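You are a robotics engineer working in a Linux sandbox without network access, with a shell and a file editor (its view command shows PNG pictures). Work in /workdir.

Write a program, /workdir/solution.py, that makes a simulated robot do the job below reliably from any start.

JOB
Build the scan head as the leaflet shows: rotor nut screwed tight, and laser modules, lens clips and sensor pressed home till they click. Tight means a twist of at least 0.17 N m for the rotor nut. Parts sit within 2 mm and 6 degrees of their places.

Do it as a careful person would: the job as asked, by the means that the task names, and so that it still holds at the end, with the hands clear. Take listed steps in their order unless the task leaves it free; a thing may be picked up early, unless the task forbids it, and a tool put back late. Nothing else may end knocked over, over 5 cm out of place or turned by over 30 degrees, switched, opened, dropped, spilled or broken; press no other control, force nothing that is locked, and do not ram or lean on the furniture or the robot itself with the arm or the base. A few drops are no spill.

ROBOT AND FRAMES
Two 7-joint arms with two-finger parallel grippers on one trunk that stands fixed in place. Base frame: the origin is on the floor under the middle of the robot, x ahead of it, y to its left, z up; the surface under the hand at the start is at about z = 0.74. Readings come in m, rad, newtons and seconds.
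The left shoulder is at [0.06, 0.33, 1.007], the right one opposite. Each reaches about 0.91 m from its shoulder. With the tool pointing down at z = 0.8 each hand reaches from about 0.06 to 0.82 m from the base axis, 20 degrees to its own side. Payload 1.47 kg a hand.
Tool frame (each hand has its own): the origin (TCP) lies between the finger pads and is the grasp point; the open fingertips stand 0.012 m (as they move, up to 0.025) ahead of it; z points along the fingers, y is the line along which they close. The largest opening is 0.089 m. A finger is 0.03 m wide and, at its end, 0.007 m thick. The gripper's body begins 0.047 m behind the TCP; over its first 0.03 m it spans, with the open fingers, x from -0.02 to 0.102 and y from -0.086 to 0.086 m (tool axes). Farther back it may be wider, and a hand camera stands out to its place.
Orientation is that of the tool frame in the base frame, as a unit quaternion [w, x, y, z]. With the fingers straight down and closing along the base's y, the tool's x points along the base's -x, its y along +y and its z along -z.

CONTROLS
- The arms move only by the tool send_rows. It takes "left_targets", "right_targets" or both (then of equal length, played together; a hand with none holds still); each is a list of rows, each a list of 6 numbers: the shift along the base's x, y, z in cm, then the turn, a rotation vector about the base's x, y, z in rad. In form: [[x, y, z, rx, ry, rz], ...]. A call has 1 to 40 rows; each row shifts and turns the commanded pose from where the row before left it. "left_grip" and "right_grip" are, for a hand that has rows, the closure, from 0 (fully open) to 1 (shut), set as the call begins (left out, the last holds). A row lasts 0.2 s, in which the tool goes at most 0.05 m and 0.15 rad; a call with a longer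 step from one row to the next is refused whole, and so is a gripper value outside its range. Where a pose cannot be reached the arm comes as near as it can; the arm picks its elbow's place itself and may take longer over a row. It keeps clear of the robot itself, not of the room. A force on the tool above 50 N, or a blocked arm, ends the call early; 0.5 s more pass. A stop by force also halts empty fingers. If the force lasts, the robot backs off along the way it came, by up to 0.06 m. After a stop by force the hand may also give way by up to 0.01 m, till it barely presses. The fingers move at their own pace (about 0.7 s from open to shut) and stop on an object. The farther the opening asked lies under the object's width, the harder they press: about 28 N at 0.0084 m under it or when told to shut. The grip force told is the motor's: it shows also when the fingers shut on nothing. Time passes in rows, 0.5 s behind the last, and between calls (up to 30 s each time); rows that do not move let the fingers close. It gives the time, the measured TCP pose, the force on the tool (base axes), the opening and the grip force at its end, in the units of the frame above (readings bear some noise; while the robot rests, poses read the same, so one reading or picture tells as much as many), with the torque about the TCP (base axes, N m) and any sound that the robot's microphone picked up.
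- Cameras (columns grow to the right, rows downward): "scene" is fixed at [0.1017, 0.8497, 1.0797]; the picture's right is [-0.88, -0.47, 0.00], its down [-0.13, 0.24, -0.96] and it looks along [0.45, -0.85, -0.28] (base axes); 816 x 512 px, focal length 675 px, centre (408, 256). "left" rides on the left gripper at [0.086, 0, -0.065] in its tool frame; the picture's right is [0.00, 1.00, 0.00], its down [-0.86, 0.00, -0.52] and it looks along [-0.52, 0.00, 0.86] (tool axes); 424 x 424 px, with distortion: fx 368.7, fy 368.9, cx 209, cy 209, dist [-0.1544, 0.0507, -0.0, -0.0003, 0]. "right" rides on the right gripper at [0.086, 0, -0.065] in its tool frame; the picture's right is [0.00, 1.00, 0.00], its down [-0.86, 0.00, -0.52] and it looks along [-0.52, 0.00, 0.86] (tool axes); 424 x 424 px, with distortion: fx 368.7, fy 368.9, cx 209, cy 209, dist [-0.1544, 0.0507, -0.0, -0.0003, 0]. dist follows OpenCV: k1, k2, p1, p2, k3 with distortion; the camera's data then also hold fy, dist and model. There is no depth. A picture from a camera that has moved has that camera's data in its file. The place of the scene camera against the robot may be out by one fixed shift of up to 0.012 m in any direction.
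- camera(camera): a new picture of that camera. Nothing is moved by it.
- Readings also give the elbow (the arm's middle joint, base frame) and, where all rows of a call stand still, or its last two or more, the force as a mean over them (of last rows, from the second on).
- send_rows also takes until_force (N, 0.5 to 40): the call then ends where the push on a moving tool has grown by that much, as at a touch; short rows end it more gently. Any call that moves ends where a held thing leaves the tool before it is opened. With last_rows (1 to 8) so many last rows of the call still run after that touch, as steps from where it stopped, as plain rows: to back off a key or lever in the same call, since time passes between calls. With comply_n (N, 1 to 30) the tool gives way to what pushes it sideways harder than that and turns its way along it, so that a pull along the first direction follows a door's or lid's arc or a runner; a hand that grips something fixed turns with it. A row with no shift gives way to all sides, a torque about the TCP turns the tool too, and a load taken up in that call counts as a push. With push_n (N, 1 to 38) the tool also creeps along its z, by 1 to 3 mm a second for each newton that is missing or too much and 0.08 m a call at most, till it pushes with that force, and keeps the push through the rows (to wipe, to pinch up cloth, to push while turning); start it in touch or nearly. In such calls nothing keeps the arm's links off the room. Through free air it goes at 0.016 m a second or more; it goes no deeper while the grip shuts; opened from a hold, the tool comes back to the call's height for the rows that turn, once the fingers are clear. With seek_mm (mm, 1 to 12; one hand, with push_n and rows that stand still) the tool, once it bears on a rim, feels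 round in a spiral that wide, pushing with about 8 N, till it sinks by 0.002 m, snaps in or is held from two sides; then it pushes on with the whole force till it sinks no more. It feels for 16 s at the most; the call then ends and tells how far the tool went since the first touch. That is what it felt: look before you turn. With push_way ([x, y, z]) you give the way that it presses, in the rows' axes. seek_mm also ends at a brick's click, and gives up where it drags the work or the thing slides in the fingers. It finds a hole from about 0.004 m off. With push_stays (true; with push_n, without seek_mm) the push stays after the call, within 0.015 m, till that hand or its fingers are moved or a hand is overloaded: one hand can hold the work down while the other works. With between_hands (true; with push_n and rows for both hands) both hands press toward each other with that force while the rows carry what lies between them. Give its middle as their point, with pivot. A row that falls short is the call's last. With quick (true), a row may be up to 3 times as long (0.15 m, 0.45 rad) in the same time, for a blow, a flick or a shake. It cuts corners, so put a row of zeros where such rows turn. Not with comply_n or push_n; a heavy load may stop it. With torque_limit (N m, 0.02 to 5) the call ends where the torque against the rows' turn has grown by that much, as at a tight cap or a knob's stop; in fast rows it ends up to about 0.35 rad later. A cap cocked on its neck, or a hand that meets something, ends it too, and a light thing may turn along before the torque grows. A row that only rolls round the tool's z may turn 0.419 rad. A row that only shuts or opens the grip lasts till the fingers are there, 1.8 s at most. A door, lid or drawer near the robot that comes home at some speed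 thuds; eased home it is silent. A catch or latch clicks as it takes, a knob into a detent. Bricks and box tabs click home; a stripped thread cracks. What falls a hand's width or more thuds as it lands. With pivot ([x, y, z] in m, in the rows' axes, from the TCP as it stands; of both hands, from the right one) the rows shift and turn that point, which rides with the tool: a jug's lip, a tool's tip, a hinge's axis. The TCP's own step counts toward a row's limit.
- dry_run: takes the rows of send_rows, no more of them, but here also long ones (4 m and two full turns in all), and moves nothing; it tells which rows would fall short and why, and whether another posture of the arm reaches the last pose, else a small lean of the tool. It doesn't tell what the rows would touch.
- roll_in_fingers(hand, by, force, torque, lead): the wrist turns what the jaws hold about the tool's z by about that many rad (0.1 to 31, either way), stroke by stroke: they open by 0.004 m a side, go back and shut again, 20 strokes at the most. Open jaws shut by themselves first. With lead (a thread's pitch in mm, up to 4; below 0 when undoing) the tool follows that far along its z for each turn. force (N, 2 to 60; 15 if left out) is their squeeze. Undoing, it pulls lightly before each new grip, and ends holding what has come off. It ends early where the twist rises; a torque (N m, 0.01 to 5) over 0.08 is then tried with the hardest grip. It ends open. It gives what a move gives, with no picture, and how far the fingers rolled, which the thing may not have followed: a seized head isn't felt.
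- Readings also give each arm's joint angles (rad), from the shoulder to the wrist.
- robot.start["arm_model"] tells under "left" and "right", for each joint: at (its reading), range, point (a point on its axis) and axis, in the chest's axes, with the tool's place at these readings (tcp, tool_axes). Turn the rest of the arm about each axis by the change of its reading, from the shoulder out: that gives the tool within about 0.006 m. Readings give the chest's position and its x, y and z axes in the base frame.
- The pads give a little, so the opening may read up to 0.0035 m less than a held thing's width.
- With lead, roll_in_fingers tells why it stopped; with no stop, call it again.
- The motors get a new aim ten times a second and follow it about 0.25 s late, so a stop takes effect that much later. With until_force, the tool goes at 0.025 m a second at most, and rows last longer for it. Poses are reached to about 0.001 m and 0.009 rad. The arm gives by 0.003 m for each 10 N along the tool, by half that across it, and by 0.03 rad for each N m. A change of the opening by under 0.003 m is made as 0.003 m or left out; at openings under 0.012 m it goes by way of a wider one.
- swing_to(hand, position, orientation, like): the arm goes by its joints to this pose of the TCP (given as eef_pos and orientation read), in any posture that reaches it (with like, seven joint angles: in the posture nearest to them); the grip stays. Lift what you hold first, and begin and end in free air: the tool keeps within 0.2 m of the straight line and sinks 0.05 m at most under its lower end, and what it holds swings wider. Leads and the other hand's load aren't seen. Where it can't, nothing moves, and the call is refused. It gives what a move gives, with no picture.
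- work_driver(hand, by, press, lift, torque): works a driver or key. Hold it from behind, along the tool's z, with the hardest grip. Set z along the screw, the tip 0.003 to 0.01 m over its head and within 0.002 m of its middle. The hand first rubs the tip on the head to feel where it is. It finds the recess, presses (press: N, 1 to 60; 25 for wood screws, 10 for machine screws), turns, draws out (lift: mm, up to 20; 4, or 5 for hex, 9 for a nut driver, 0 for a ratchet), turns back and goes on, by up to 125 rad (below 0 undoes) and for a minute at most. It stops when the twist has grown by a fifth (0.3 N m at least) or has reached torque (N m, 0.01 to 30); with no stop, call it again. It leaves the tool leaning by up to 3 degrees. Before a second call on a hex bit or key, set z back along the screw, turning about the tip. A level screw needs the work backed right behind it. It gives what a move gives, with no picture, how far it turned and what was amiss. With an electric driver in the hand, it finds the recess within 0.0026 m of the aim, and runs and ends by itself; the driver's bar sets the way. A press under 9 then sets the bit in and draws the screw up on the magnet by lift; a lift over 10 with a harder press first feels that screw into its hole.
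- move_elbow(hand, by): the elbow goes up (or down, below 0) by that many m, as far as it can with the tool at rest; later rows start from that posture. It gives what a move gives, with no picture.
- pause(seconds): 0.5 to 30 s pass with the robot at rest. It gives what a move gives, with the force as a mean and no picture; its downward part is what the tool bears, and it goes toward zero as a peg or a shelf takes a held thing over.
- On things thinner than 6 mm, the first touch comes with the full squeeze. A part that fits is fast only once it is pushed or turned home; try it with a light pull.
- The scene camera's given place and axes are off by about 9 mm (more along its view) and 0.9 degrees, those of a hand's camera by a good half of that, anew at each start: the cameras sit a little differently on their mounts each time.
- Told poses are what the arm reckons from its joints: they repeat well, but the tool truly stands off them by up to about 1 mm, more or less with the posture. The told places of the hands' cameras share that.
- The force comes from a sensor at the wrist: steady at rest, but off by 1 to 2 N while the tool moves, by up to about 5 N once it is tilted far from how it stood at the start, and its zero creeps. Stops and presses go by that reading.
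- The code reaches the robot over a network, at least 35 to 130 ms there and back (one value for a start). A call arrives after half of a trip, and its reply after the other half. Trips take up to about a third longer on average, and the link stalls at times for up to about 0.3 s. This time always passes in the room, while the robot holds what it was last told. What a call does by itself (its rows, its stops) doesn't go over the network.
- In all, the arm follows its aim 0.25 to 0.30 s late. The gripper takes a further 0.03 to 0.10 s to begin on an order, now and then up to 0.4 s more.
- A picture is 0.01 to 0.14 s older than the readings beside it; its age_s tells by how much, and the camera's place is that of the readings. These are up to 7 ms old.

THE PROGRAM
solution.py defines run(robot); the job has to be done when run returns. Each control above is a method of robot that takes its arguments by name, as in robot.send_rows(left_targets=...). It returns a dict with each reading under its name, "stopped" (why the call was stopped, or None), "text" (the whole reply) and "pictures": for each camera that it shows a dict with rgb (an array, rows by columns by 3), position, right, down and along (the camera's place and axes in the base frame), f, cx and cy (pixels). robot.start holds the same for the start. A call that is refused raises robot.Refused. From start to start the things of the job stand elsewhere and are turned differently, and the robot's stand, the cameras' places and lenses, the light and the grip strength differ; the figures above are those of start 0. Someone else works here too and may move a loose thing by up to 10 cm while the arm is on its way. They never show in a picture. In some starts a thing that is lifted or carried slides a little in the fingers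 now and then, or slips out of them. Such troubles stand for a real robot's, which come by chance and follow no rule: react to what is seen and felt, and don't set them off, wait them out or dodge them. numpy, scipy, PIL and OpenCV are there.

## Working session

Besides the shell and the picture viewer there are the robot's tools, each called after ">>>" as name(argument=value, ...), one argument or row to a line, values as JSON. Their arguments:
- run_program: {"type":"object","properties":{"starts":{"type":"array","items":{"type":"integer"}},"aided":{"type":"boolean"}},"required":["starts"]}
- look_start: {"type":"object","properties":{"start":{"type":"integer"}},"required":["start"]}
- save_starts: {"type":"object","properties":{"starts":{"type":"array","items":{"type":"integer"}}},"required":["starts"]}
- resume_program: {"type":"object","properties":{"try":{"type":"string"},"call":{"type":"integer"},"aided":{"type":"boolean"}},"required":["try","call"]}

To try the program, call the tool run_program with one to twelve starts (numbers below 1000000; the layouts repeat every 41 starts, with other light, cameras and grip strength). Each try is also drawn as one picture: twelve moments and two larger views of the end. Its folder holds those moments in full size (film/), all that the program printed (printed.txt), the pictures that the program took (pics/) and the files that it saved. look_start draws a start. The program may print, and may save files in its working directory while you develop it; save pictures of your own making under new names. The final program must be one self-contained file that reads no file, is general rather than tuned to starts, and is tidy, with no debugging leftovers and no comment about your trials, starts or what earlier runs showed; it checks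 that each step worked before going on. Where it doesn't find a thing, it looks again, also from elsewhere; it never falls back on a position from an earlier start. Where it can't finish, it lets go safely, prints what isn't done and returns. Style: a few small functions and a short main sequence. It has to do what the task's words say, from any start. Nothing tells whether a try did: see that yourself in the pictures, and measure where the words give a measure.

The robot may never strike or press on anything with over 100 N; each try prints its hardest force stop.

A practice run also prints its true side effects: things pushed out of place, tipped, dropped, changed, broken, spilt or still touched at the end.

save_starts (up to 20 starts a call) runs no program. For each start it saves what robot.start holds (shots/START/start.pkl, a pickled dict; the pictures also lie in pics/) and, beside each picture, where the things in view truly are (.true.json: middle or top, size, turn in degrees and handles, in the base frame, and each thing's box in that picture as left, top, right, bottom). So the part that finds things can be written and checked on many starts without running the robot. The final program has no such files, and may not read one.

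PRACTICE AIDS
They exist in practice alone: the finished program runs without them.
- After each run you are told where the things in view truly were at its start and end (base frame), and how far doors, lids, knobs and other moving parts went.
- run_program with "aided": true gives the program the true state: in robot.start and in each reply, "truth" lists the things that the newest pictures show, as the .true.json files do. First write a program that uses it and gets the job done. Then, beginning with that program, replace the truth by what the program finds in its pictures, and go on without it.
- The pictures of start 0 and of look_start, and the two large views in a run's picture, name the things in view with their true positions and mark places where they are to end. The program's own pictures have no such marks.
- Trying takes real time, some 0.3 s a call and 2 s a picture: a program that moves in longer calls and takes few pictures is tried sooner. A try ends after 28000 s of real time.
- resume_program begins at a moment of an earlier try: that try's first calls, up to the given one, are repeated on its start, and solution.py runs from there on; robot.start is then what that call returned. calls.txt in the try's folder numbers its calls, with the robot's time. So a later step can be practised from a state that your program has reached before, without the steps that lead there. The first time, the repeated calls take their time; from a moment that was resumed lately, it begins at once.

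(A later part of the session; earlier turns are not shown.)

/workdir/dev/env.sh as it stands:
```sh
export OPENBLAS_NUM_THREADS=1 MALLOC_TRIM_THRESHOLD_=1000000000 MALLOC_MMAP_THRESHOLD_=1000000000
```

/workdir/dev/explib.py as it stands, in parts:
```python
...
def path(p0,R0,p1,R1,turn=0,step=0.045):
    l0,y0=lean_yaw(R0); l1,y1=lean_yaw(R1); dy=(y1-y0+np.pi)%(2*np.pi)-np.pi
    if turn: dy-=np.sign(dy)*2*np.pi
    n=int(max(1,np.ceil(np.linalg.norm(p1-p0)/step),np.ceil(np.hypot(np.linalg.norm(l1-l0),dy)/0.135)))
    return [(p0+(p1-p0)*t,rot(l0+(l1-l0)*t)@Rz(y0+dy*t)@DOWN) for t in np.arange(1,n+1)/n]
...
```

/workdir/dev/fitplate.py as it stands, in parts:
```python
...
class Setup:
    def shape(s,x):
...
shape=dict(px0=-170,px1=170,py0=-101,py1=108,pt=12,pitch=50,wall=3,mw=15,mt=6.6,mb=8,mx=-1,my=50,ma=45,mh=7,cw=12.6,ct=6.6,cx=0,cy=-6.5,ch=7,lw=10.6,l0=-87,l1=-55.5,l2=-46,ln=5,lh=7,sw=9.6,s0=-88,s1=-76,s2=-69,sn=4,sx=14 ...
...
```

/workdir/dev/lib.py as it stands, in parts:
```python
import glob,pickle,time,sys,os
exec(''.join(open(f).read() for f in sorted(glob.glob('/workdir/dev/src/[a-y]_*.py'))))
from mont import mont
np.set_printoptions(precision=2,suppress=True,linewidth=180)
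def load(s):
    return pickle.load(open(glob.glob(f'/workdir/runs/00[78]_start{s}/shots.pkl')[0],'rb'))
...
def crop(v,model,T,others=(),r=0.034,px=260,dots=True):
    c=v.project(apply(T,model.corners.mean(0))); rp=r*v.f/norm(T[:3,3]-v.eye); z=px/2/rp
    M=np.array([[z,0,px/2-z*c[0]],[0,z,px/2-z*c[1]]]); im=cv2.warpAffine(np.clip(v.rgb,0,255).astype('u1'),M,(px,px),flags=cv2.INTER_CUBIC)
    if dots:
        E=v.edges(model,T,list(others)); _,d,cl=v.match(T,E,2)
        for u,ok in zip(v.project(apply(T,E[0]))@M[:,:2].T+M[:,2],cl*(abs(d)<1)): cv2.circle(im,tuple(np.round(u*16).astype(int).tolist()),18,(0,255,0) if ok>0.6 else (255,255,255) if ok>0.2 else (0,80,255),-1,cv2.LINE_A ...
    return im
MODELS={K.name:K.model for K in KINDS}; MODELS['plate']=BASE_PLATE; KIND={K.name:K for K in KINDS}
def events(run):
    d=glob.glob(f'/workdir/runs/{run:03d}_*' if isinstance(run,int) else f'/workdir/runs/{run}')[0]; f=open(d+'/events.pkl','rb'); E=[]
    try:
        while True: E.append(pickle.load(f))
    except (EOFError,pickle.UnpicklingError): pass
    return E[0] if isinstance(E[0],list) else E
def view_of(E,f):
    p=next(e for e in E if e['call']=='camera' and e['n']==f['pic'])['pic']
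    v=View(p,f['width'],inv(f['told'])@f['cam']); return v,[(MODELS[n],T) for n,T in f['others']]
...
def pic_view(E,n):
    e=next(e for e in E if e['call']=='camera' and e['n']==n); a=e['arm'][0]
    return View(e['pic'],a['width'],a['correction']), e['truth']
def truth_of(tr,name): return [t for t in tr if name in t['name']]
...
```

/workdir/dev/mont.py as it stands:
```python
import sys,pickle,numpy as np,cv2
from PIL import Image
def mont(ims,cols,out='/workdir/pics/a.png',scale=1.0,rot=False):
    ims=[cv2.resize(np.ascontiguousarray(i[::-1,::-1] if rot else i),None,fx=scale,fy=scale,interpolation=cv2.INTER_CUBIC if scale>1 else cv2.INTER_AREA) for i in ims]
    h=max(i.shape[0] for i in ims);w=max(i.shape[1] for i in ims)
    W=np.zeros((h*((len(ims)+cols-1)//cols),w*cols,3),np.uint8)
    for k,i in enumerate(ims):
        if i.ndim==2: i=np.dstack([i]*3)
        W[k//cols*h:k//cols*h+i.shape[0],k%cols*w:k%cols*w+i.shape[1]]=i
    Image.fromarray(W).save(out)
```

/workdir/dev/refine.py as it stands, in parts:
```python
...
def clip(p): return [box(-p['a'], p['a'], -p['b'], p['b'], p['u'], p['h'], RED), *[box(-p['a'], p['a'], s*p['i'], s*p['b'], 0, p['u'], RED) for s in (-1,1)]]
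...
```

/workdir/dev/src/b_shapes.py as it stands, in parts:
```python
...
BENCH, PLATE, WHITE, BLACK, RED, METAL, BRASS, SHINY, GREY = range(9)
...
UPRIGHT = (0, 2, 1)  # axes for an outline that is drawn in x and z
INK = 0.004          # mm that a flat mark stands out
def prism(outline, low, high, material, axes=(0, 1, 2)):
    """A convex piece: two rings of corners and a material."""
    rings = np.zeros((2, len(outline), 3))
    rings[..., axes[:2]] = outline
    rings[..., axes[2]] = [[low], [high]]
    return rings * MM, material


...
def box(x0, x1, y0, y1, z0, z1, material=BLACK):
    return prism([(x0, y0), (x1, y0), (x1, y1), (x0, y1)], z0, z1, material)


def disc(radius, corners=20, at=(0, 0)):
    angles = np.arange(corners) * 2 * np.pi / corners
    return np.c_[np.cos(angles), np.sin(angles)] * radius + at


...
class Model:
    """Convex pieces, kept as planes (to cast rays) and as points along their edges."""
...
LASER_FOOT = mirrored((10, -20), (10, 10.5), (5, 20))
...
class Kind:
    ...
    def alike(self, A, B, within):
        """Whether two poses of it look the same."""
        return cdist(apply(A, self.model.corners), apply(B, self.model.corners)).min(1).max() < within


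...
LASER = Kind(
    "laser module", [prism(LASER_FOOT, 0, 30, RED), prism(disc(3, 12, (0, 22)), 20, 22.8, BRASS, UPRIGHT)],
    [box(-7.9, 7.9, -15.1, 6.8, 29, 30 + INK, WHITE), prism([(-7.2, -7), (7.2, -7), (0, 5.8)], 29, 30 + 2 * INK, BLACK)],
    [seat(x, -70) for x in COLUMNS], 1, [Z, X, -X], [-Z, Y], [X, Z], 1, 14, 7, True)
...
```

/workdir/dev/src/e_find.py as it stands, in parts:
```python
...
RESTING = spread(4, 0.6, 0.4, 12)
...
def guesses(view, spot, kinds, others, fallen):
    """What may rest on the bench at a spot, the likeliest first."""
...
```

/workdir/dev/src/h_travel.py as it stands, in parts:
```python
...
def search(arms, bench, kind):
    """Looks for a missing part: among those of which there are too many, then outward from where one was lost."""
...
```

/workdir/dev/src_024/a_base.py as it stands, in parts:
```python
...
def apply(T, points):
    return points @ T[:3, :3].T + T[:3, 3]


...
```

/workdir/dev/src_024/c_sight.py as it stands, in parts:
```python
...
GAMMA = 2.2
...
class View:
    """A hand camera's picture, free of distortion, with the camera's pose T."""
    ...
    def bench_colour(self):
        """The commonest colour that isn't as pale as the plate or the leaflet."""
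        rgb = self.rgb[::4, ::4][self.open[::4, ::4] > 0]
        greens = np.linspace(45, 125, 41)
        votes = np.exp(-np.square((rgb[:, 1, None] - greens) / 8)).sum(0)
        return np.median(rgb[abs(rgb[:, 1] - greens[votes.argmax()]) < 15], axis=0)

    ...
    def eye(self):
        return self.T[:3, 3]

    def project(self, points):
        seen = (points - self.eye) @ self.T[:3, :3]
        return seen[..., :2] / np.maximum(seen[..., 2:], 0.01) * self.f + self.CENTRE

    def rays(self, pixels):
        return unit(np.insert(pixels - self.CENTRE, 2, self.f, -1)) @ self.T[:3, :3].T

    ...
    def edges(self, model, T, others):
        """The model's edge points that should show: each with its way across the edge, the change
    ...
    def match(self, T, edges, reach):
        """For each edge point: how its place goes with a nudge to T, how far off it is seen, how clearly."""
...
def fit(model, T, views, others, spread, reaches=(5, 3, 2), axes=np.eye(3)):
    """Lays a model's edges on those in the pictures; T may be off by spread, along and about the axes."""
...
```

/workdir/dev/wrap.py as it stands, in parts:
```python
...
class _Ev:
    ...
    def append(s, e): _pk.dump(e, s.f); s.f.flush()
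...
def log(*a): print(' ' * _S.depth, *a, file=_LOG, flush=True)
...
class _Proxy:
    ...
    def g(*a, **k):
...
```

```bash
cd /workdir/dev; . ./env.sh; grep -n "fit\[pick\]" ../runs/025_start31/log.txt | awk '{split($4,a,"[=/]"); if (a[2]<0.6) print}' | cut -c1-200; grep -n -B3 "LOSE sensor" ../runs/025_start31/log.txt | cut -c1-150 | head -24; python brief.py 025_start31 0 9000 | sed -n 2,3p | cut -c1290-4500
```

```text
367:   fit[pick] pic#412 share=0.02/122 moved=[ 2.85 -0.04  0.04 -0.   -0.01  4.83] 
424:   fit[pick] pic#481 share=0.55/232 moved=[-0.63 -0.01  0.11 -0.15 -0.03  1.31] truth-prior=[-0.39 -0.53  0.22] tilt=90 yaw=-51.0
450:   fit[pick] pic#520 share=0.44/159 moved=[ 0.07 -0.25 -0.24 -0.04  0.04 -0.35] truth-prior=[-0.05 -0.64 -0.15] tilt=90 yaw=-69.0
466:   fit[pick] pic#542 share=0.48/160 moved=[ 0.06 -0.52 -0.25 -0.07  0.15 -1.17] truth-prior=[-0.1  -0.88  0.58] tilt=90 yaw=-69.0
590:   fit[pick] pic#699 share=0.36/127 moved=[-1.68  1.31 -0.88 -0.33 -0.22  0.24] truth-prior=[-0.73  0.18  0.34] tilt=180 yaw=36.0
606:   fit[pick] pic#713 share=0.43/127 moved=[-0.2  -0.56 -0.5  -0.22 -0.13  0.01] truth-prior=[-0.25 -0.63  0.15] tilt=180 yaw=36.0
622:   fit[pick] pic#727 share=0.41/127 moved=[-0.62  0.04 -1.   -0.32 -0.2   0.16] truth-prior=[-0.01 -0.93  0.27] tilt=180 yaw=36.0
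638:   fit[pick] pic#741 share=0.40/127 moved=[-0.75  0.43 -0.85 -0.32 -0.22 -0.03] truth-prior=[ 0.03 -0.88  0.26] tilt=180 yaw=36.0
654:   fit[pick] pic#755 share=0.48/127 moved=[ 0.25 -0.32 -0.37 -0.3  -0.13 -0.05] truth-prior=[ 0.47 -0.75  0.33] tilt=180 yaw=36.0
966-   > inspect ['long scan lens'] n=1185 real=4066 cpu=1928
967-    LOSE long scan lens [ 531.93 -328.48  751.74]
968-   > inspect ['sensor'] n=1189 real=4117 cpu=1969
969:    LOSE sensor [ 680.3  -308.64  748.93]
--
987-  > search ['lens clip'] n=1228 real=4328 cpu=2117
988-   > inspect ['sensor'] n=1228 real=4328 cpu=2117
989-   > inspect ['sensor'] n=1231 real=4353 cpu=2136
990:    LOSE sensor [ 377.1  -307.94  749.03]
991-   > inspect ['sensor'] n=1235 real=4396 cpu=2171
992:    LOSE sensor [ 641.69 -304.91  748.96]
993-   > inspect ['sensor'] n=1240 real=4436 cpu=2201
994:    LOSE sensor [ 471.61 -305.18  748.98]
--
997-  > search ['lens clip'] n=1250 real=4525 cpu=2268
998-   > inspect ['sensor'] n=1250 real=4525 cpu=2268
999-   > inspect ['sensor'] n=1253 real=4550 cpu=2287
1000:    LOSE sensor [ 471.71 -305.35  749.07]
1001-   > inspect ['sensor'] n=1257 real=4591 cpu=2319
1002:    LOSE sensor [ 652.36 -305.25  748.96]
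--
1005-  > search ['lens clip'] n=1267 real=4663 cpu=2375
1006-   > inspect ['sensor'] n=1267 real=4663 cpu=2375
1007-   > inspect ['sensor'] n=1270 real=4678 cpu=2385
up0.0,1.0,-0.0>654,287,740 | pick a laser module doesn't lie as it seemed to | LOSE laser module [659 289 761] | HUNT laser module 0.025 [659, 289, 761 ], [0., 1., 0.], False [0.92, 0.05, 0.4 ], 90 | laser l65/25 w20 @659,290,760 up0.0,1.0,-0.0>654,287,740 | laser l25/25 w30 @836,354,749 up1.0,-0.0,-0.0>629,340,750 | laser l25/65 w30 @616,345,750 up1.0,0.0,-0.0>465,-274,760 | laser r65/25 w20 @471,-262,761 up-0.0,1.0,0.0>482,-267,740 | pick the fingers missed a laser module | LOSE laser module [ 470 -261 761] | HUNT laser module 0.025 [ 471 , -261, 761 ], [0., 1., 0.], False [ 1.5 , -0.47, 0.4 ], 90 | laser l25/65 w20 @471,-262,761 up0.0,1.0,0.0>485,-285,740 | laser r0/0 w20 @484,-286,755 up0.0,-0.0,1.0>P3 | =658
arch ['laser module'] n=794  | LOSE laser module [549 356 761] | > search ['laser module'] n=800  | LOSE laser module [549 356 761] | > search ['laser module'] n=806  | HUNT laser module 0.1 None None | LOSE laser module [549 356 761] | > search ['laser module'] n=948  | LOSE beam mirror [ 379 -321 753] | LOSE beam mirror [ 602 -321 753] | HUNT laser module 0.1 None None | laser l25/65 w20 @549,357,761 up-0.0,1.0,0.0>550,358,740 | laser l0/0 w20 @549,358,755 up-0.0,-0.0,1.0>P2 | =1017
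```

```bash
cd /workdir/dev; . ./env.sh; sed -n 654,700p ../runs/025_start31/log.txt | cut -c1-190; cat > t41.py <<'EOF'
from lib import *
E=events('025_start31'); ims=[]
for n in (699,520):
    f=next(e for e in E if e['call']=='fit' and e['pic']==n and e['caller']=='pick'); v,o=view_of(E,f)
    ims+=[crop(v,LASER.model,f['T'],o,px=348,dots=False),crop(v,LASER.model,f['T'],o,px=348)]
cams=[e['n'] for e in E if e['call']=='camera']
for n in [c for c in cams if 778<c<790][:2]+[c for c in cams if 1228<c<1245][1:3]:
    v,_=pic_view(E,n); ims.append(cv2.resize(np.clip(v.rgb,0,255).astype('u1'),(348,348))); print(n)
mont(ims,4)
EOF
python t41.py
```

```text
   fit[pick] pic#755 share=0.48/127 moved=[ 0.25 -0.32 -0.37 -0.3  -0.13 -0.05] truth-prior=[ 0.47 -0.75  0.33] tilt=180 yaw=36.0
   #756 send l 2 {'until_force': 5} t=1913 p=[476.  292.9 777.1] F=[-1.1  1.3  1. ] M=[-0.19 -0.23  0.  ] w=29.9  
   #757 send l 1 {'left_grip': 1.0} t=1914 p=[476.  292.9 777.3] F=[-1.   1.4  1.2] M=[-0.2  -0.24  0.  ] w=20.0  
  > set_down ['left'] n=757 real=2361 cpu=839
   #761 send l 2 {'until_force': 8} t=1922 p=[530.2 307.3 802.3] F=[-1.6  2.3  1. ] M=[-0.3  -0.17 -0.17] w=20.0  
   #762 send l 10 {'until_force': 3} t=1924 p=[530.6 307.2 785.6] F=[-1.4  2.2  0.9] M=[-0.28 -0.17 -0.17] w=20.0 STOP the force on the tool changed by as much as was asked 
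   TROUBLE set_down something is in the way on the bench
  > recover ['left'] n=763 real=2377 cpu=845
   #764 send l 1 {'left_grip': 1.0} t=1930 p=[530.7 307.3 785.6] F=[-1.7  2.1  0.9] M=[-0.28 -0.19 -0.21] w=20.0  
   > set_down ['left'] n=764 real=2378 cpu=845
    #767 send l 1 {'until_force': 8} t=1935 p=[535.3 339.4 802. ] F=[-1.1  1.7  1.5] M=[-0.27  0.04 -0.21] w=20.0  
    #768 send l 10 {'until_force': 3} t=1938 p=[535.6 339.2 772.5] F=[-1.4  1.2  2.6] M=[-0.22  0.01 -0.21] w=20.0 STOP the force on the tool changed by as much as was asked 
    #769 send l 1 {'left_grip': 0.66} t=1939 p=[535.6 339.2 772.4] F=[-1.4  1.2  2.1] M=[-0.23  0.04 -0.21] w=29.9  
  > inspect ['laser module'] n=770 real=2382 cpu=845
   LOSE laser module [549.84 357.18 761.41]
  > search ['laser module'] n=776 real=2393 cpu=852
  > inspect ['laser module'] n=778 real=2398 cpu=853
   LOSE laser module [549.76 356.32 761.4 ]
  > search ['laser module'] n=782 real=2418 cpu=861
  > inspect ['laser module'] n=784 real=2422 cpu=863
   LOSE laser module [549.17 356.14 761.33]
  > search ['laser module'] n=788 real=2443 cpu=871
  > inspect ['laser module'] n=790 real=2448 cpu=873
   LOSE laser module [549.38 356.4  761.39]
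  > search ['laser module'] n=794 real=2467 cpu=881
  > inspect ['laser module'] n=796 real=2474 cpu=883
   LOSE laser module [549.33 356.44 761.37]
  > search ['laser module'] n=800 real=2500 cpu=893
  > inspect ['laser module'] n=802 real=2505 cpu=895
   LOSE laser module [549.41 356.23 761.38]
  > search ['laser module'] n=806 real=2530 cpu=906
   > hunt ['laser module'] n=808 real=2536 cpu=907
    fit[plate_seen] pic#816 share=1.00/30 moved=[ 0.27  1.25 -0.17 -0.04  0.   -0.01] 
    fit[plate_seen] pic#816 share=1.00/30 moved=[ 0.09  1.37 -0.05 -0.03  0.    0.02] 
    fit[plate_seen] pic#816 share=0.55/135 moved=[ 0.21  1.28  0.21 -0.05  0.02 -0.05] 
    fit[plate_seen] pic#816 share=0.43/559 moved=[ 0.65  1.73  1.   -0.15 -0.01  0.07] 
    fallen views=4 ev=1.2 0.7 share=0.46
    HUNT laser module 0.1 None None
   > hunt ['laser module'] n=818 real=2681 cpu=979
    fit[plate_seen] pic#827 share=0.66/59 moved=[ 0.12  1.27 -0.3  -0.07  0.01 -0.01] 
    fit[plate_seen] pic#827 share=0.00/18 moved=[0. 0. 0. 0. 0. 0.] 
    fit[plate_seen] pic#827 share=0.00/61 moved=[0. 0. 0. 0. 0. 0.] 
    fit[plate_seen] pic#827 share=0.23/459 moved=[ 0.51  1.36  0.03 -0.04  0.07  0.07] 
    fallen views=4 ev=5.8 4.4 share=0.68
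    HUNT laser module 0.1 None None
   > hunt ['laser module'] n=829 real=2775 cpu=1041
    fit[plate_seen] pic#838 share=0.96/616 moved=[ 0.31  1.35 -0.19 -0.04  0.08  0.  ] 
780
782
1233
1235
```

View /workdir/pics/a.png

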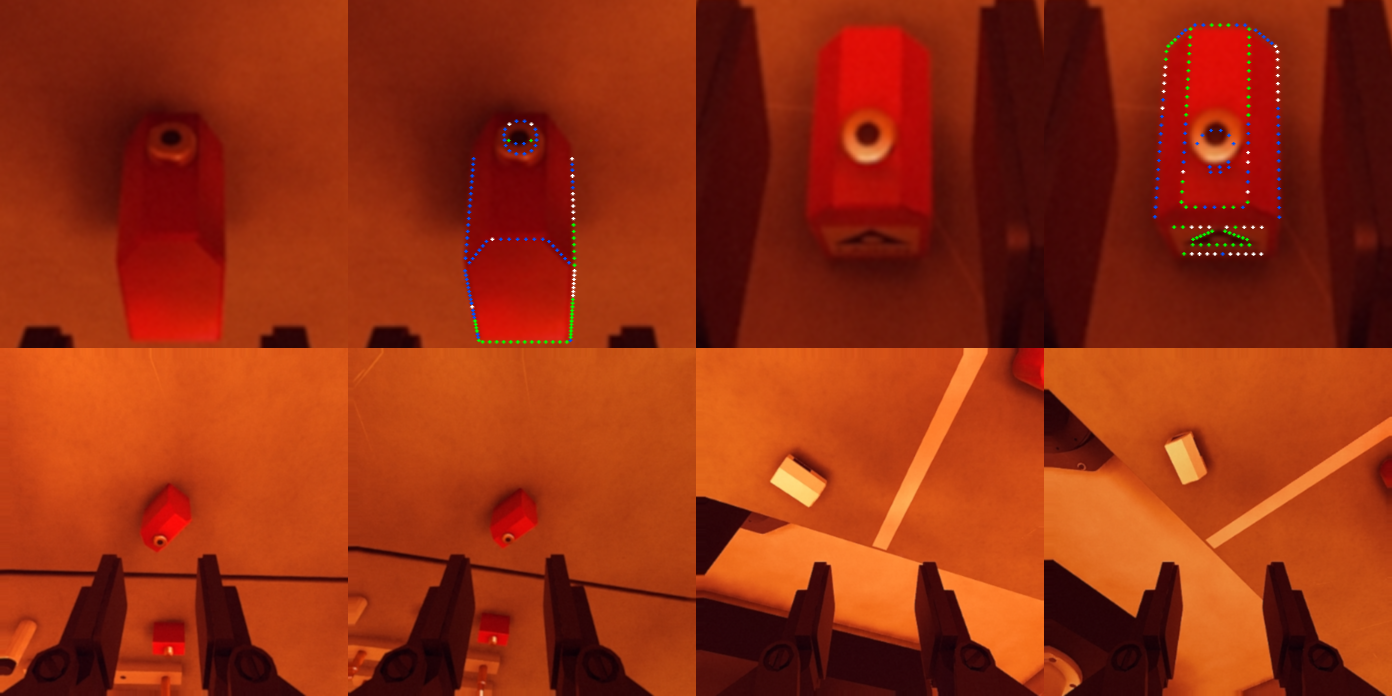

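```bash
cd /workdir/dev; . ./env.sh; cat > t42.py <<'EOF'
from lib import *
E=events('025_start31'); ims=[]
cams=[e['n'] for e in E if e['call']=='camera']
for n in [c for c in cams if 770<c<790]:
    v,tr=pic_view(E,n); spot=np.array([.5495,.3565,.761])
    G=guesses(v,spot,[LASER],[],True)
    print(n,round(norm(v.eye-spot),2),[(round(g.evidence,1),g.T[2,:3].round(1).tolist()) for g in G])
    if G and len(ims)<8: ims+=[crop(v,LASER.model,G[0].T,px=300,dots=False),crop(v,LASER.model,G[0].T,px=300)]
mont(ims,4)
EOF
python t42.py
```

```text
774 0.19 []
776 0.21 [(np.float64(0.3), [0.0, -0.0, -1.0]), (np.float64(-0.6), [-0.0, 1.0, 0.0])]
778 0.27 [(np.float64(2.8), [0.0, 1.0, 0.0]), (np.float64(2.7), [-0.0, 1.0, -0.0]), (np.float64(2.4), [-0.0, -0.0, -1.0])]
780 0.19 [(np.float64(-0.4), [0.0, -0.0, -1.0])]
782 0.21 [(np.float64(-0.2), [0.0, -0.0, -1.0]), (np.float64(-0.8), [-0.0, 1.0, 0.0])]
784 0.27 [(np.float64(2.4), [0.0, 1.0, -0.0]), (np.float64(2.3), [-0.0, 1.0, -0.0])]
786 0.19 [(np.float64(-0.6), [0.0, -0.0, -1.0])]
788 0.21 [(np.float64(-0.7), [-0.0, 1.0, 0.0])]
```

View /workdir/pics/a.png

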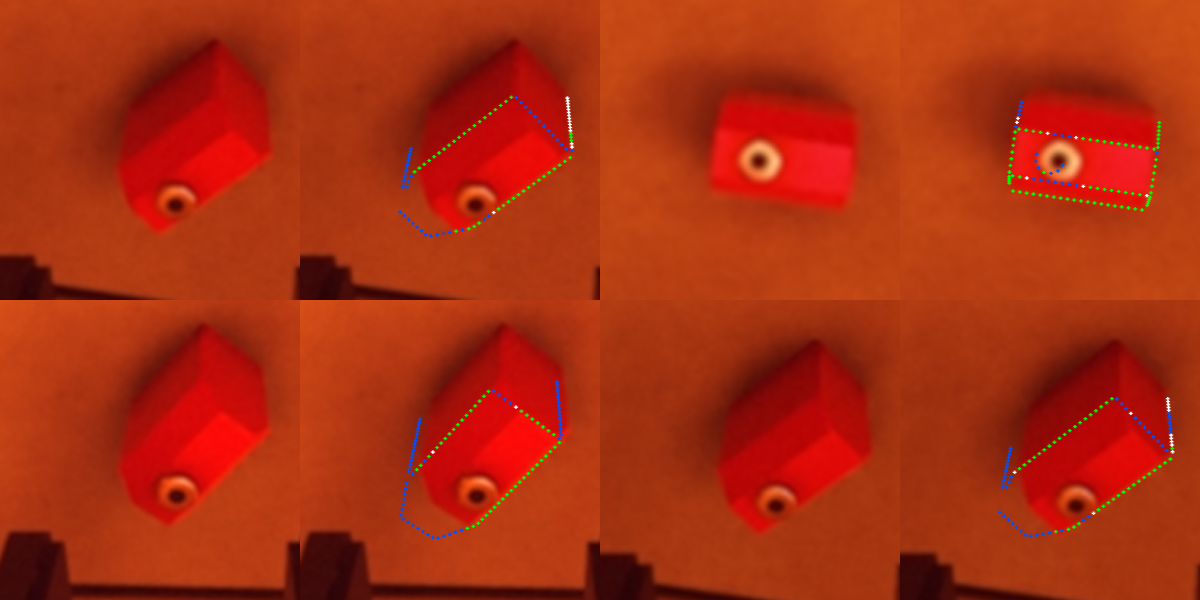

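```bash
cd /workdir/dev; . ./env.sh; cat > t43.py <<'EOF'
# cache of (pick fit, inspect pictures) per run
from lib import *
import re
os.makedirs('cache',exist_ok=True)
for run in [r for r in sorted(os.listdir('/workdir/runs')) if r[:3]>='022' and os.path.exists(f'/workdir/runs/{r}/states.pkl')]:
    f=f'cache/picks_{run}.pkl'
    if not os.path.exists(f):
        E=events(run); L=open(f'/workdir/runs/{run}/log.txt').read().split('\n')
        cams={e['n']:e for e in E if e['call']=='camera'}; fits={e['pic']:e for e in E if e['call']=='fit' and e['caller']=='pick'}
        out=[]; insp=None
        for i,l in enumerate(L):
            m=re.match(r" *> inspect .* n=(\d+)",l)
            if m: insp=int(m[1]); hunted=False
            if '> hunt' in l: hunted=True
            m=re.match(r" *> pick .* n=(\d+)",l)
            if m and 'fit[pick]' in ''.join(L[i+1:i+5]) and not hunted:
                p=int(re.search(r'pic#(\d+)',''.join(L[i+1:i+5]))[1]); ok='TROUBLE pick' not in ''.join(L[i+1:i+7])
                if ok: out.append(dict(fit=fits[p],pick=cams[p],looks=[cams[n] for n in cams if insp<n<=int(m[1])][:2]))
        first=[e for e in cams.values()][:2]; st=min(pickle.load(open(f'/workdir/runs/{run}/states.pkl','rb')))
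        cols={s:np.median([View(e['pic'],.08,np.eye(4)).bench for e in cams.values() if e['side']==s and e['n']<=st],0) for s in ('left','right')}
        firsts={e['side']:View(e['pic'],.08,np.eye(4)).bench for e in first}
        pickle.dump((out,cols,firsts),open(f,'wb'))
    out,cols,firsts=pickle.load(open(f,'rb'))
    print(run,len(out),*[(cols[s].round().astype(int).tolist(),firsts[s].round().astype(int).tolist()) for s in cols],flush=True)
EOF
python t43.py
```

```text
Traceback (most recent call last):
  File "/workdir/dev/t43.py", line 24, in <module>
    print(run,len(out),*[(cols[s].round().astype(int).tolist(),firsts[s].round().astype(int).tolist()) for s in cols],flush=True)
                                                               ~~~~~~^^^
KeyError: 'right'
```

```bash
cd /workdir/dev; . ./env.sh; rm cache/picks_*; sed -i "s/first=\[e for e in cams.values()\]\[:2\]/first=[next(e for e in cams.values() if e['side']==s) for s in ('left','right')]/" t43.py; python t43.py
```

```text
022_start10 15 ([212, 98, 24], [233, 108, 28]) ([251, 104, 27], [245, 101, 27])
022_start11 17 ([217, 98, 28], [208, 95, 28]) ([224, 101, 28], [238, 111, 36])
022_start12 14 ([214, 97, 26], [228, 109, 30]) ([225, 96, 23], [219, 83, 23])
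022_start13 20 ([205, 79, 26], [235, 102, 33]) ([213, 86, 29], [246, 126, 49])
022_start14 17 ([191, 92, 21], [208, 128, 55]) ([224, 100, 22], [227, 102, 23])
022_start9 18 ([241, 108, 32], [245, 113, 33]) ([219, 90, 23], [221, 91, 24])
023_start15 25 ([229, 95, 27], [245, 110, 29]) ([209, 85, 23], [209, 85, 23])
023_start16 32 ([208, 90, 24], [216, 96, 25]) ([212, 97, 23], [218, 101, 25])
023_start17 29 ([196, 79, 24], [189, 73, 22]) ([194, 78, 24], [180, 69, 22])
023_start18 6 ([242, 88, 26], [242, 88, 26]) ([207, 75, 21], [187, 66, 18])
023_start19 30 ([189, 71, 19], [189, 64, 20]) ([197, 75, 22], [197, 75, 22])
023_start20 34 ([200, 84, 22], [208, 87, 22]) ([200, 81, 21], [201, 81, 20])
024_start21 51 ([212, 83, 24], [221, 88, 25]) ([210, 79, 21], [213, 80, 22])
024_start22 50 ([217, 87, 24], [235, 99, 27]) ([207, 82, 23], [201, 81, 22])
024_start23 44 ([216, 83, 23], [209, 77, 22]) ([200, 71, 20], [200, 71, 20])
024_start24 39 ([214, 100, 23], [213, 99, 22]) ([239, 121, 30], [253, 126, 33])
024_start25 42 ([230, 107, 30], [217, 99, 28]) ([255, 126, 34], [255, 123, 34])
024_start26 36 ([209, 74, 22], [218, 82, 23]) ([205, 73, 21], [184, 63, 18])
025_start27 33 ([232, 107, 28], [226, 104, 27]) ([237, 107, 28], [252, 119, 31])
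025_start28 31 ([232, 113, 31], [238, 113, 31]) ([228, 104, 26], [228, 104, 26])
025_start29 37 ([222, 88, 25], [222, 88, 25]) ([211, 88, 24], [218, 88, 24])
025_start30 37 ([229, 111, 31], [224, 90, 29]) ([230, 109, 34], [228, 109, 32])
025_start31 44 ([194, 73, 20], [194, 73, 20]) ([206, 81, 23], [214, 84, 24])
025_start32 43 ([227, 110, 30], [227, 110, 30]) ([251, 119, 32], [249, 125, 38])
```

```bash
cd /workdir/dev; . ./env.sh; cat > t44.py <<'EOF'
# regression of guesses / pick fits.  usage: t44.py kinds(comma) [patchfile] ; runs fixed
import sys,glob,pickle,time,os
src=''.join(open(f).read() for f in sorted(glob.glob('/workdir/dev/src/[a-y]_*.py')))
if len(sys.argv)>2:
    import variants
    for name in sys.argv[2].split('+'):
        for a,b in variants.V[name]:
            assert a in src,a; src=src.replace(a,b)
exec(src); L=open('lib.py').read(); exec(L[L.index('from mont'):])
runs=os.environ.get('RUNS','023_start19 024_start23 024_start26 025_start31 024_start25 025_start32').split()
R={}; t=time.time()
for run in runs:
    for c in pickle.load(open(f'cache/picks_{run}.pkl','rb'))[0]:
        f=c['fit']; k=KIND[f['model']]
        if sys.argv[1]!='all' and not any(x in k.name for x in sys.argv[1].split(',')): continue
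        others=[(MODELS[n],T) for n,T in f['others']]; mk=lambda e: View(e['pic'],e['arm'][0]['width'],e['arm'][0]['correction'])
        up=int(np.argmax([u@f['T'][2,:3] for u in k.rests+k.falls])); r=R.setdefault((k.name,up),dict(share=[],ev=[],lead=[],err=[],bad=[]))
        g=fit(k.model,f['T0'],[mk(c['pick'])],others,RESTING,(8,5,3,2)); r['share'].append(g.share)
        mid=apply(g.T,k.middle); tr=c['pick']['truth'] and min(c['pick']['truth'],key=lambda t:norm(mid-t['centre']))
        if tr and norm(mid-tr['centre'])<.006: r['err'].append(norm((mid-tr['centre'])[:2])*1e3)
        for e in c['looks'][:1]:
            G=guesses(mk(e),mid+(.003,-.002,0),[k],others,True)
            right=[x.evidence for x in G if k.alike(x.T,f['T'],.004)]; wrong=[x.evidence for x in G if not k.alike(x.T,f['T'],.004)]
            r['ev'].append(max(right+[-1])); r['lead'].append(r['ev'][-1]-max(wrong+[0]))
            if r['ev'][-1]<1.7 or r['lead'][-1]<0: r['bad'].append((run[-2:],e['n']))
q=lambda x:np.percentile(x,[0,10,50]).round(2).tolist() if len(x) else None
for key,r in sorted(R.items()): print(key,len(r['share']),'share',q(r['share']),'ev',q(r['ev']),'lead',q(r['lead']),'err',r['err'] and round(np.mean(r['err']),2),'bad',len(r['bad']),r['bad'][:3])
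if 'laser' in sys.argv[1]:
    out=[]
    for e in pickle.load(open('cache/hard31.pkl','rb')):
        G=guesses(mk(e),np.array([.5495,.3565,.761]),[LASER],[],True); out.append([(round(float(g.evidence),1),int(np.argmax([u@g.T[2,:3] for u in LASER.rests+LASER.falls])),round(np.degrees(np.arctan2(g.T[1,2],g.T[0,2])))) for g in G[:2]])
    print(out)
print(round(time.time()-t),'s')
EOF
python - <<'EOF'
from lib import *
E=events('025_start31'); pickle.dump([e for e in E if e['call']=='camera' and 770<e['n']<785],open('cache/hard31.pkl','wb'))
EOF
cat > variants.py <<'EOF'
V=dict(
 gain=[("self.bench, self.blurred = self.bench_colour(), {}","gain = np.float32((215, 95, 27) / self.bench_colour()).clip(0.8, 1.5); self.rgb *= gain; self.light *= gain ** GAMMA; self.bench, self.blurred = self.bench_colour(), {}")],
 red=[("[(175, 8, 12), (245, 35, 60)]","[(200, 8, 12), (255, 35, 60)]")],
 red2=[("[(175, 8, 12), (245, 35, 60)]","[(220, 8, 12), (275, 35, 55)]")],
 eps=[("+ 0.01)\n        rise","+ 0.003)\n        rise")],
 emit=[("[box(-7.9, 7.9, -15.1","[prism(disc(4.2, 16, (0, 22)), 20, 21.7, BRASS, UPRIGHT), prism(disc(1.8, 8, (0, 22)), 20, 22.8 + INK, BLACK, UPRIGHT), box(-7.9, 7.9, -15.1")],
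)
EOF
(python t44.py laser,clip > o0.txt 2>&1 &); python t44.py laser,clip red > o1.txt 2>&1; sleep 3; cat o0.txt o1.txt
```

```text
('laser module', 0) 25 share [0.65, 0.69, 0.74] ev [4.74, 5.25, 6.06] lead [2.42, 2.48, 5.11] err 0.73 bad 0 []
('laser module', 1) 33 share [0.6, 0.66, 0.71] ev [1.8, 3.51, 5.01] lead [0.37, 1.25, 2.37] err 0.72 bad 0 []
('laser module', 2) 6 share [0.67, 0.68, 0.73] ev [3.46, 4.17, 5.06] lead [-1.07, 0.49, 2.59] err 0.58 bad 1 [('26', 208)]
('laser module', 3) 4 share [0.49, 0.52, 0.58] ev [2.3, 2.4, 3.05] lead [1.85, 2.08, 3.05] err 1.15 bad 0 []
('laser module', 4) 32 share [0.4, 0.55, 0.66] ev [-1.0, -0.1, 1.86] lead [-1.0, -0.33, 0.54] err 0.73 bad 18 [('19', 465), ('23', 250), ('23', 374)]
('lens clip', 0) 9 share [0.68, 0.71, 0.72] ev [1.6, 1.8, 2.49] lead [1.6, 1.74, 2.26] err 0.7 bad 1 [('23', 895)]
('lens clip', 1) 14 share [0.74, 0.76, 0.88] ev [4.09, 4.37, 5.02] lead [4.09, 4.37, 5.02] err 0.61 bad 0 []
('lens clip', 2) 2 share [0.88, 0.88, 0.89] ev [4.14, 4.14, 4.15] lead [3.8, 3.83, 3.97] err 1.25 bad 0 []
('lens clip', 3) 2 share [0.91, 0.92, 0.95] ev [3.37, 3.55, 4.29] lead [1.45, 1.83, 3.34] err 2.01 bad 0 []
[[], [(0.3, 3, 164), (-0.6, 4, 51)], [(2.8, 4, 52), (2.7, 4, -128)], [(-0.4, 3, 173)], [(-0.2, 3, 148), (-0.8, 4, 52)], [(2.4, 4, 52), (2.3, 4, -128)]]
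281 s
('laser module', 0) 25 share [0.65, 0.7, 0.76] ev [5.18, 5.57, 6.16] lead [2.41, 2.46, 3.55] err 0.73 bad 0 []
('laser module', 1) 33 share [0.54, 0.62, 0.72] ev [1.88, 3.5, 4.99] lead [0.32, 1.23, 2.35] err 0.73 bad 0 []
('laser module', 2) 6 share [0.66, 0.7, 0.75] ev [3.45, 4.17, 5.14] lead [-0.59, 0.71, 2.85] err 0.57 bad 1 [('26', 208)]
('laser module', 3) 4 share [0.44, 0.48, 0.57] ev [2.59, 2.78, 3.27] lead [2.14, 2.39, 3.12] err 1.4 bad 0 []
('laser module', 4) 32 share [0.52, 0.63, 0.77] ev [0.01, 1.57, 2.51] lead [0.01, 0.46, 1.51] err 0.76 bad 4 [('23', 552), ('26', 621), ('31', 314)]
('lens clip', 0) 9 share [0.68, 0.69, 0.72] ev [1.84, 1.86, 2.72] lead [1.84, 1.86, 2.63] err 0.69 bad 0 []
('lens clip', 1) 14 share [0.76, 0.78, 0.9] ev [4.48, 4.53, 5.03] lead [4.48, 4.53, 5.03] err 0.6 bad 0 []
('lens clip', 2) 2 share [0.87, 0.87, 0.88] ev [4.11, 4.16, 4.35] lead [4.11, 4.14, 4.26] err 1.35 bad 0 []
('lens clip', 3) 2 share [0.83, 0.85, 0.91] ev [3.76, 3.9, 4.48] lead [2.13, 2.43, 3.66] err 2.23 bad 0 []
[[(0.2, 4, 54), (-0.0, 3, 46)], [(0.6, 3, 168), (0.2, 4, 52)], [(3.2, 4, 52), (3.0, 4, -128)], [(0.9, 4, 55), (0.4, 3, 130)], [(0.3, 3, 140), (-0.5, 4, 53)], [(3.4, 4, 52), (3.2, 4, -128)]]
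280 s
```

```bash
cd /workdir/dev; . ./env.sh; cat > t45.py <<'EOF'
import sys,glob
src=''.join(open(f).read() for f in sorted(glob.glob('/workdir/dev/src/[a-y]_*.py')))
import variants,pickle,time,os
for name in sys.argv[1].split('+'):
    for a,b in variants.V.get(name,[]): assert a in src,a; src=src.replace(a,b)
exec(src); L=open('lib.py').read(); exec(L[L.index('from mont'):])
mk=lambda e: View(e['pic'],e['arm'][0]['width'],e['arm'][0]['correction'])
ims=[]
for run in ('024_start25','025_start31'):
    C=[c for c in pickle.load(open(f'cache/picks_{run}.pkl','rb'))[0] if c['fit']['model']=='laser module' and c['fit']['T'][2,1]>.9]
    for c in C[:2]:
        for e in (c['looks'][0],c['pick'])[:1+(c is C[0])]:
            v=mk(e); g=fit(LASER.model,c['fit']['T'],[v],[],RESTING,(4,3,2,2)); print(round(g.share,2),g.expected)
            ims+=[crop(v,LASER.model,g.T,px=330,r=.03,dots=False),crop(v,LASER.model,g.T,px=330,r=.03)]
mont(ims,4)
EOF
python t45.py red
```

```text
0.73 89
0.82 201
0.81 75
0.58 73
0.79 201
0.68 84
```

View /workdir/pics/a.png

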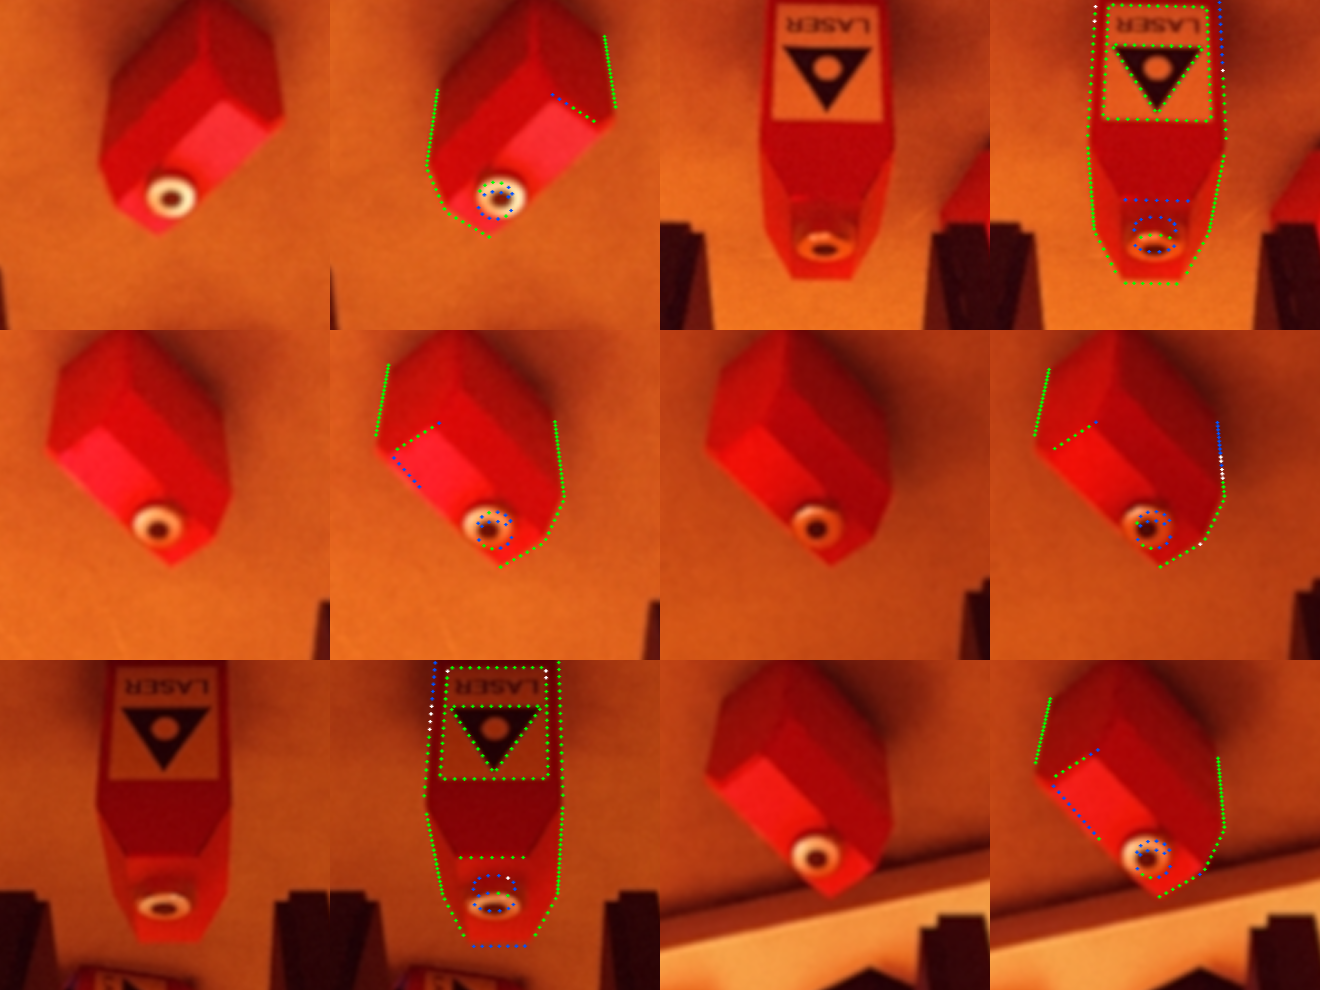

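```bash
cd /workdir/dev; . ./env.sh; cat > t46.py <<'EOF'
from lib import *
mk=lambda e: View(e['pic'],e['arm'][0]['width'],e['arm'][0]['correction'])
D=[]
for run in ('024_start25','025_start31','025_start32','024_start23'):
    C=[c for c in pickle.load(open(f'cache/picks_{run}.pkl','rb'))[0] if c['fit']['model']=='laser module' and c['fit']['T'][2,1]>.9]
    for c in C[:4]:
        V=[mk(e) for e in (c['looks'][0],c['pick'])]; g=fit(LASER.model,c['fit']['T'],V,[],RESTING,(4,3,2,2))
        D+=[(v,g.T) for v in V]
# centre of dark hole
A=[];b=[]
for v,T in D:
    u=v.project(apply(T,np.array([0,.023,.022]))); r=int(v.f*.004/norm(v.eye-T[:3,3]))
    x,y=u.round().astype(int); w=cv2.GaussianBlur(v.rgb[y-2*r:y+2*r+1,x-2*r:x+2*r+1,1],(0,0),.5)
    ring=np.maximum(w-np.percentile(w,60)-10,0); Yy,Xx=np.mgrid[:w.shape[0],:w.shape[1]]; m=cv2.morphologyEx(np.uint8(ring>.25*ring.max()),cv2.MORPH_CLOSE,np.ones((r+2,r+2),'u1')); m*= (Xx-2*r)**2+(Yy-2*r)**2<(1.7*r)**2
    c=np.array([Xx[m>0].mean()+x-2*r,Yy[m>0].mean()+y-2*r]); d=v.rays(c)@T[:3,:3]; o=apply(inv(T),v.eye); P=np.eye(3)-np.outer(d,d); A.append(P); b.append(P@o)
print(np.linalg.lstsq(np.vstack(A),np.concatenate(b),rcond=None)[0]*1e3)
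for y in (22.8,23.4,24):
  for z in (21.5,22):
    out=[]
    for r,h in ((3.2,1.4),(3.5,1.6),(3.8,1.8)):
        M=Model([prism(LASER_FOOT,0,30,RED),prism(disc(r,16,(0,z)),20,y-.01,RED,UPRIGHT),prism(disc(r,16,(0,z)),y-.01,y,BRASS,UPRIGHT),prism(disc(h,8,(0,z)),20,y+INK,BLACK,UPRIGHT)]); f=n=0
        for v,T in D:
            E=v.edges(M,T,[]); k=E[0][:,1]>.021; E=tuple(e[k] for e in E); _,d,cl=v.match(T,E,2); f+=cl@(abs(d)<1); n+=len(d)
        out.append((r,round(f/n,2),n))
    print(y,z,out)
EOF
python t46.py
```

```text
[-0.13 22.49 19.78]
22.8 21.5 [(3.2, np.float64(0.34), 1645), (3.5, np.float64(0.25), 1593), (3.8, np.float64(0.23), 1656)]
22.8 22 [(3.2, np.float64(0.21), 1645), (3.5, np.float64(0.17), 1593), (3.8, np.float64(0.13), 1652)]
23.4 21.5 [(3.2, np.float64(0.19), 1602), (3.5, np.float64(0.26), 1660), (3.8, np.float64(0.36), 1612)]
23.4 22 [(3.2, np.float64(0.17), 1602), (3.5, np.float64(0.22), 1656), (3.8, np.float64(0.27), 1606)]
24 21.5 [(3.2, np.float64(0.27), 1668), (3.5, np.float64(0.29), 1618), (3.8, np.float64(0.26), 1698)]
24 22 [(3.2, np.float64(0.21), 1650), (3.5, np.float64(0.27), 1606), (3.8, np.float64(0.31), 1692)]
```

```bash
cd /workdir/dev; . ./env.sh; sed -i 's/for y in (22.8,23.4,24):/for y in (22.4,22.8,23.2,23.6):/; s/for z in (21.5,22):/for z in (20,20.5,21):/; s/out.append((r,round(f\/n,2),n))/out.append((r,round(float(f\/n),2)))/' t46.py; python t46.py
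```

```text
[-0.13 22.49 19.78]
22.4 20 [(3.2, 0.3), (3.5, 0.52), (3.8, 0.66)]
22.4 20.5 [(3.2, 0.37), (3.5, 0.53), (3.8, 0.61)]
22.4 21 [(3.2, 0.4), (3.5, 0.42), (3.8, 0.34)]
22.8 20 [(3.2, 0.24), (3.5, 0.54), (3.8, 0.78)]
22.8 20.5 [(3.2, 0.32), (3.5, 0.5), (3.8, 0.65)]
22.8 21 [(3.2, 0.39), (3.5, 0.42), (3.8, 0.4)]
23.2 20 [(3.2, 0.34), (3.5, 0.54), (3.8, 0.69)]
23.2 20.5 [(3.2, 0.33), (3.5, 0.51), (3.8, 0.61)]
23.2 21 [(3.2, 0.3), (3.5, 0.35), (3.8, 0.44)]
23.6 20 [(3.2, 0.39), (3.5, 0.41), (3.8, 0.42)]
23.6 20.5 [(3.2, 0.4), (3.5, 0.44), (3.8, 0.38)]
23.6 21 [(3.2, 0.3), (3.5, 0.34), (3.8, 0.38)]
```

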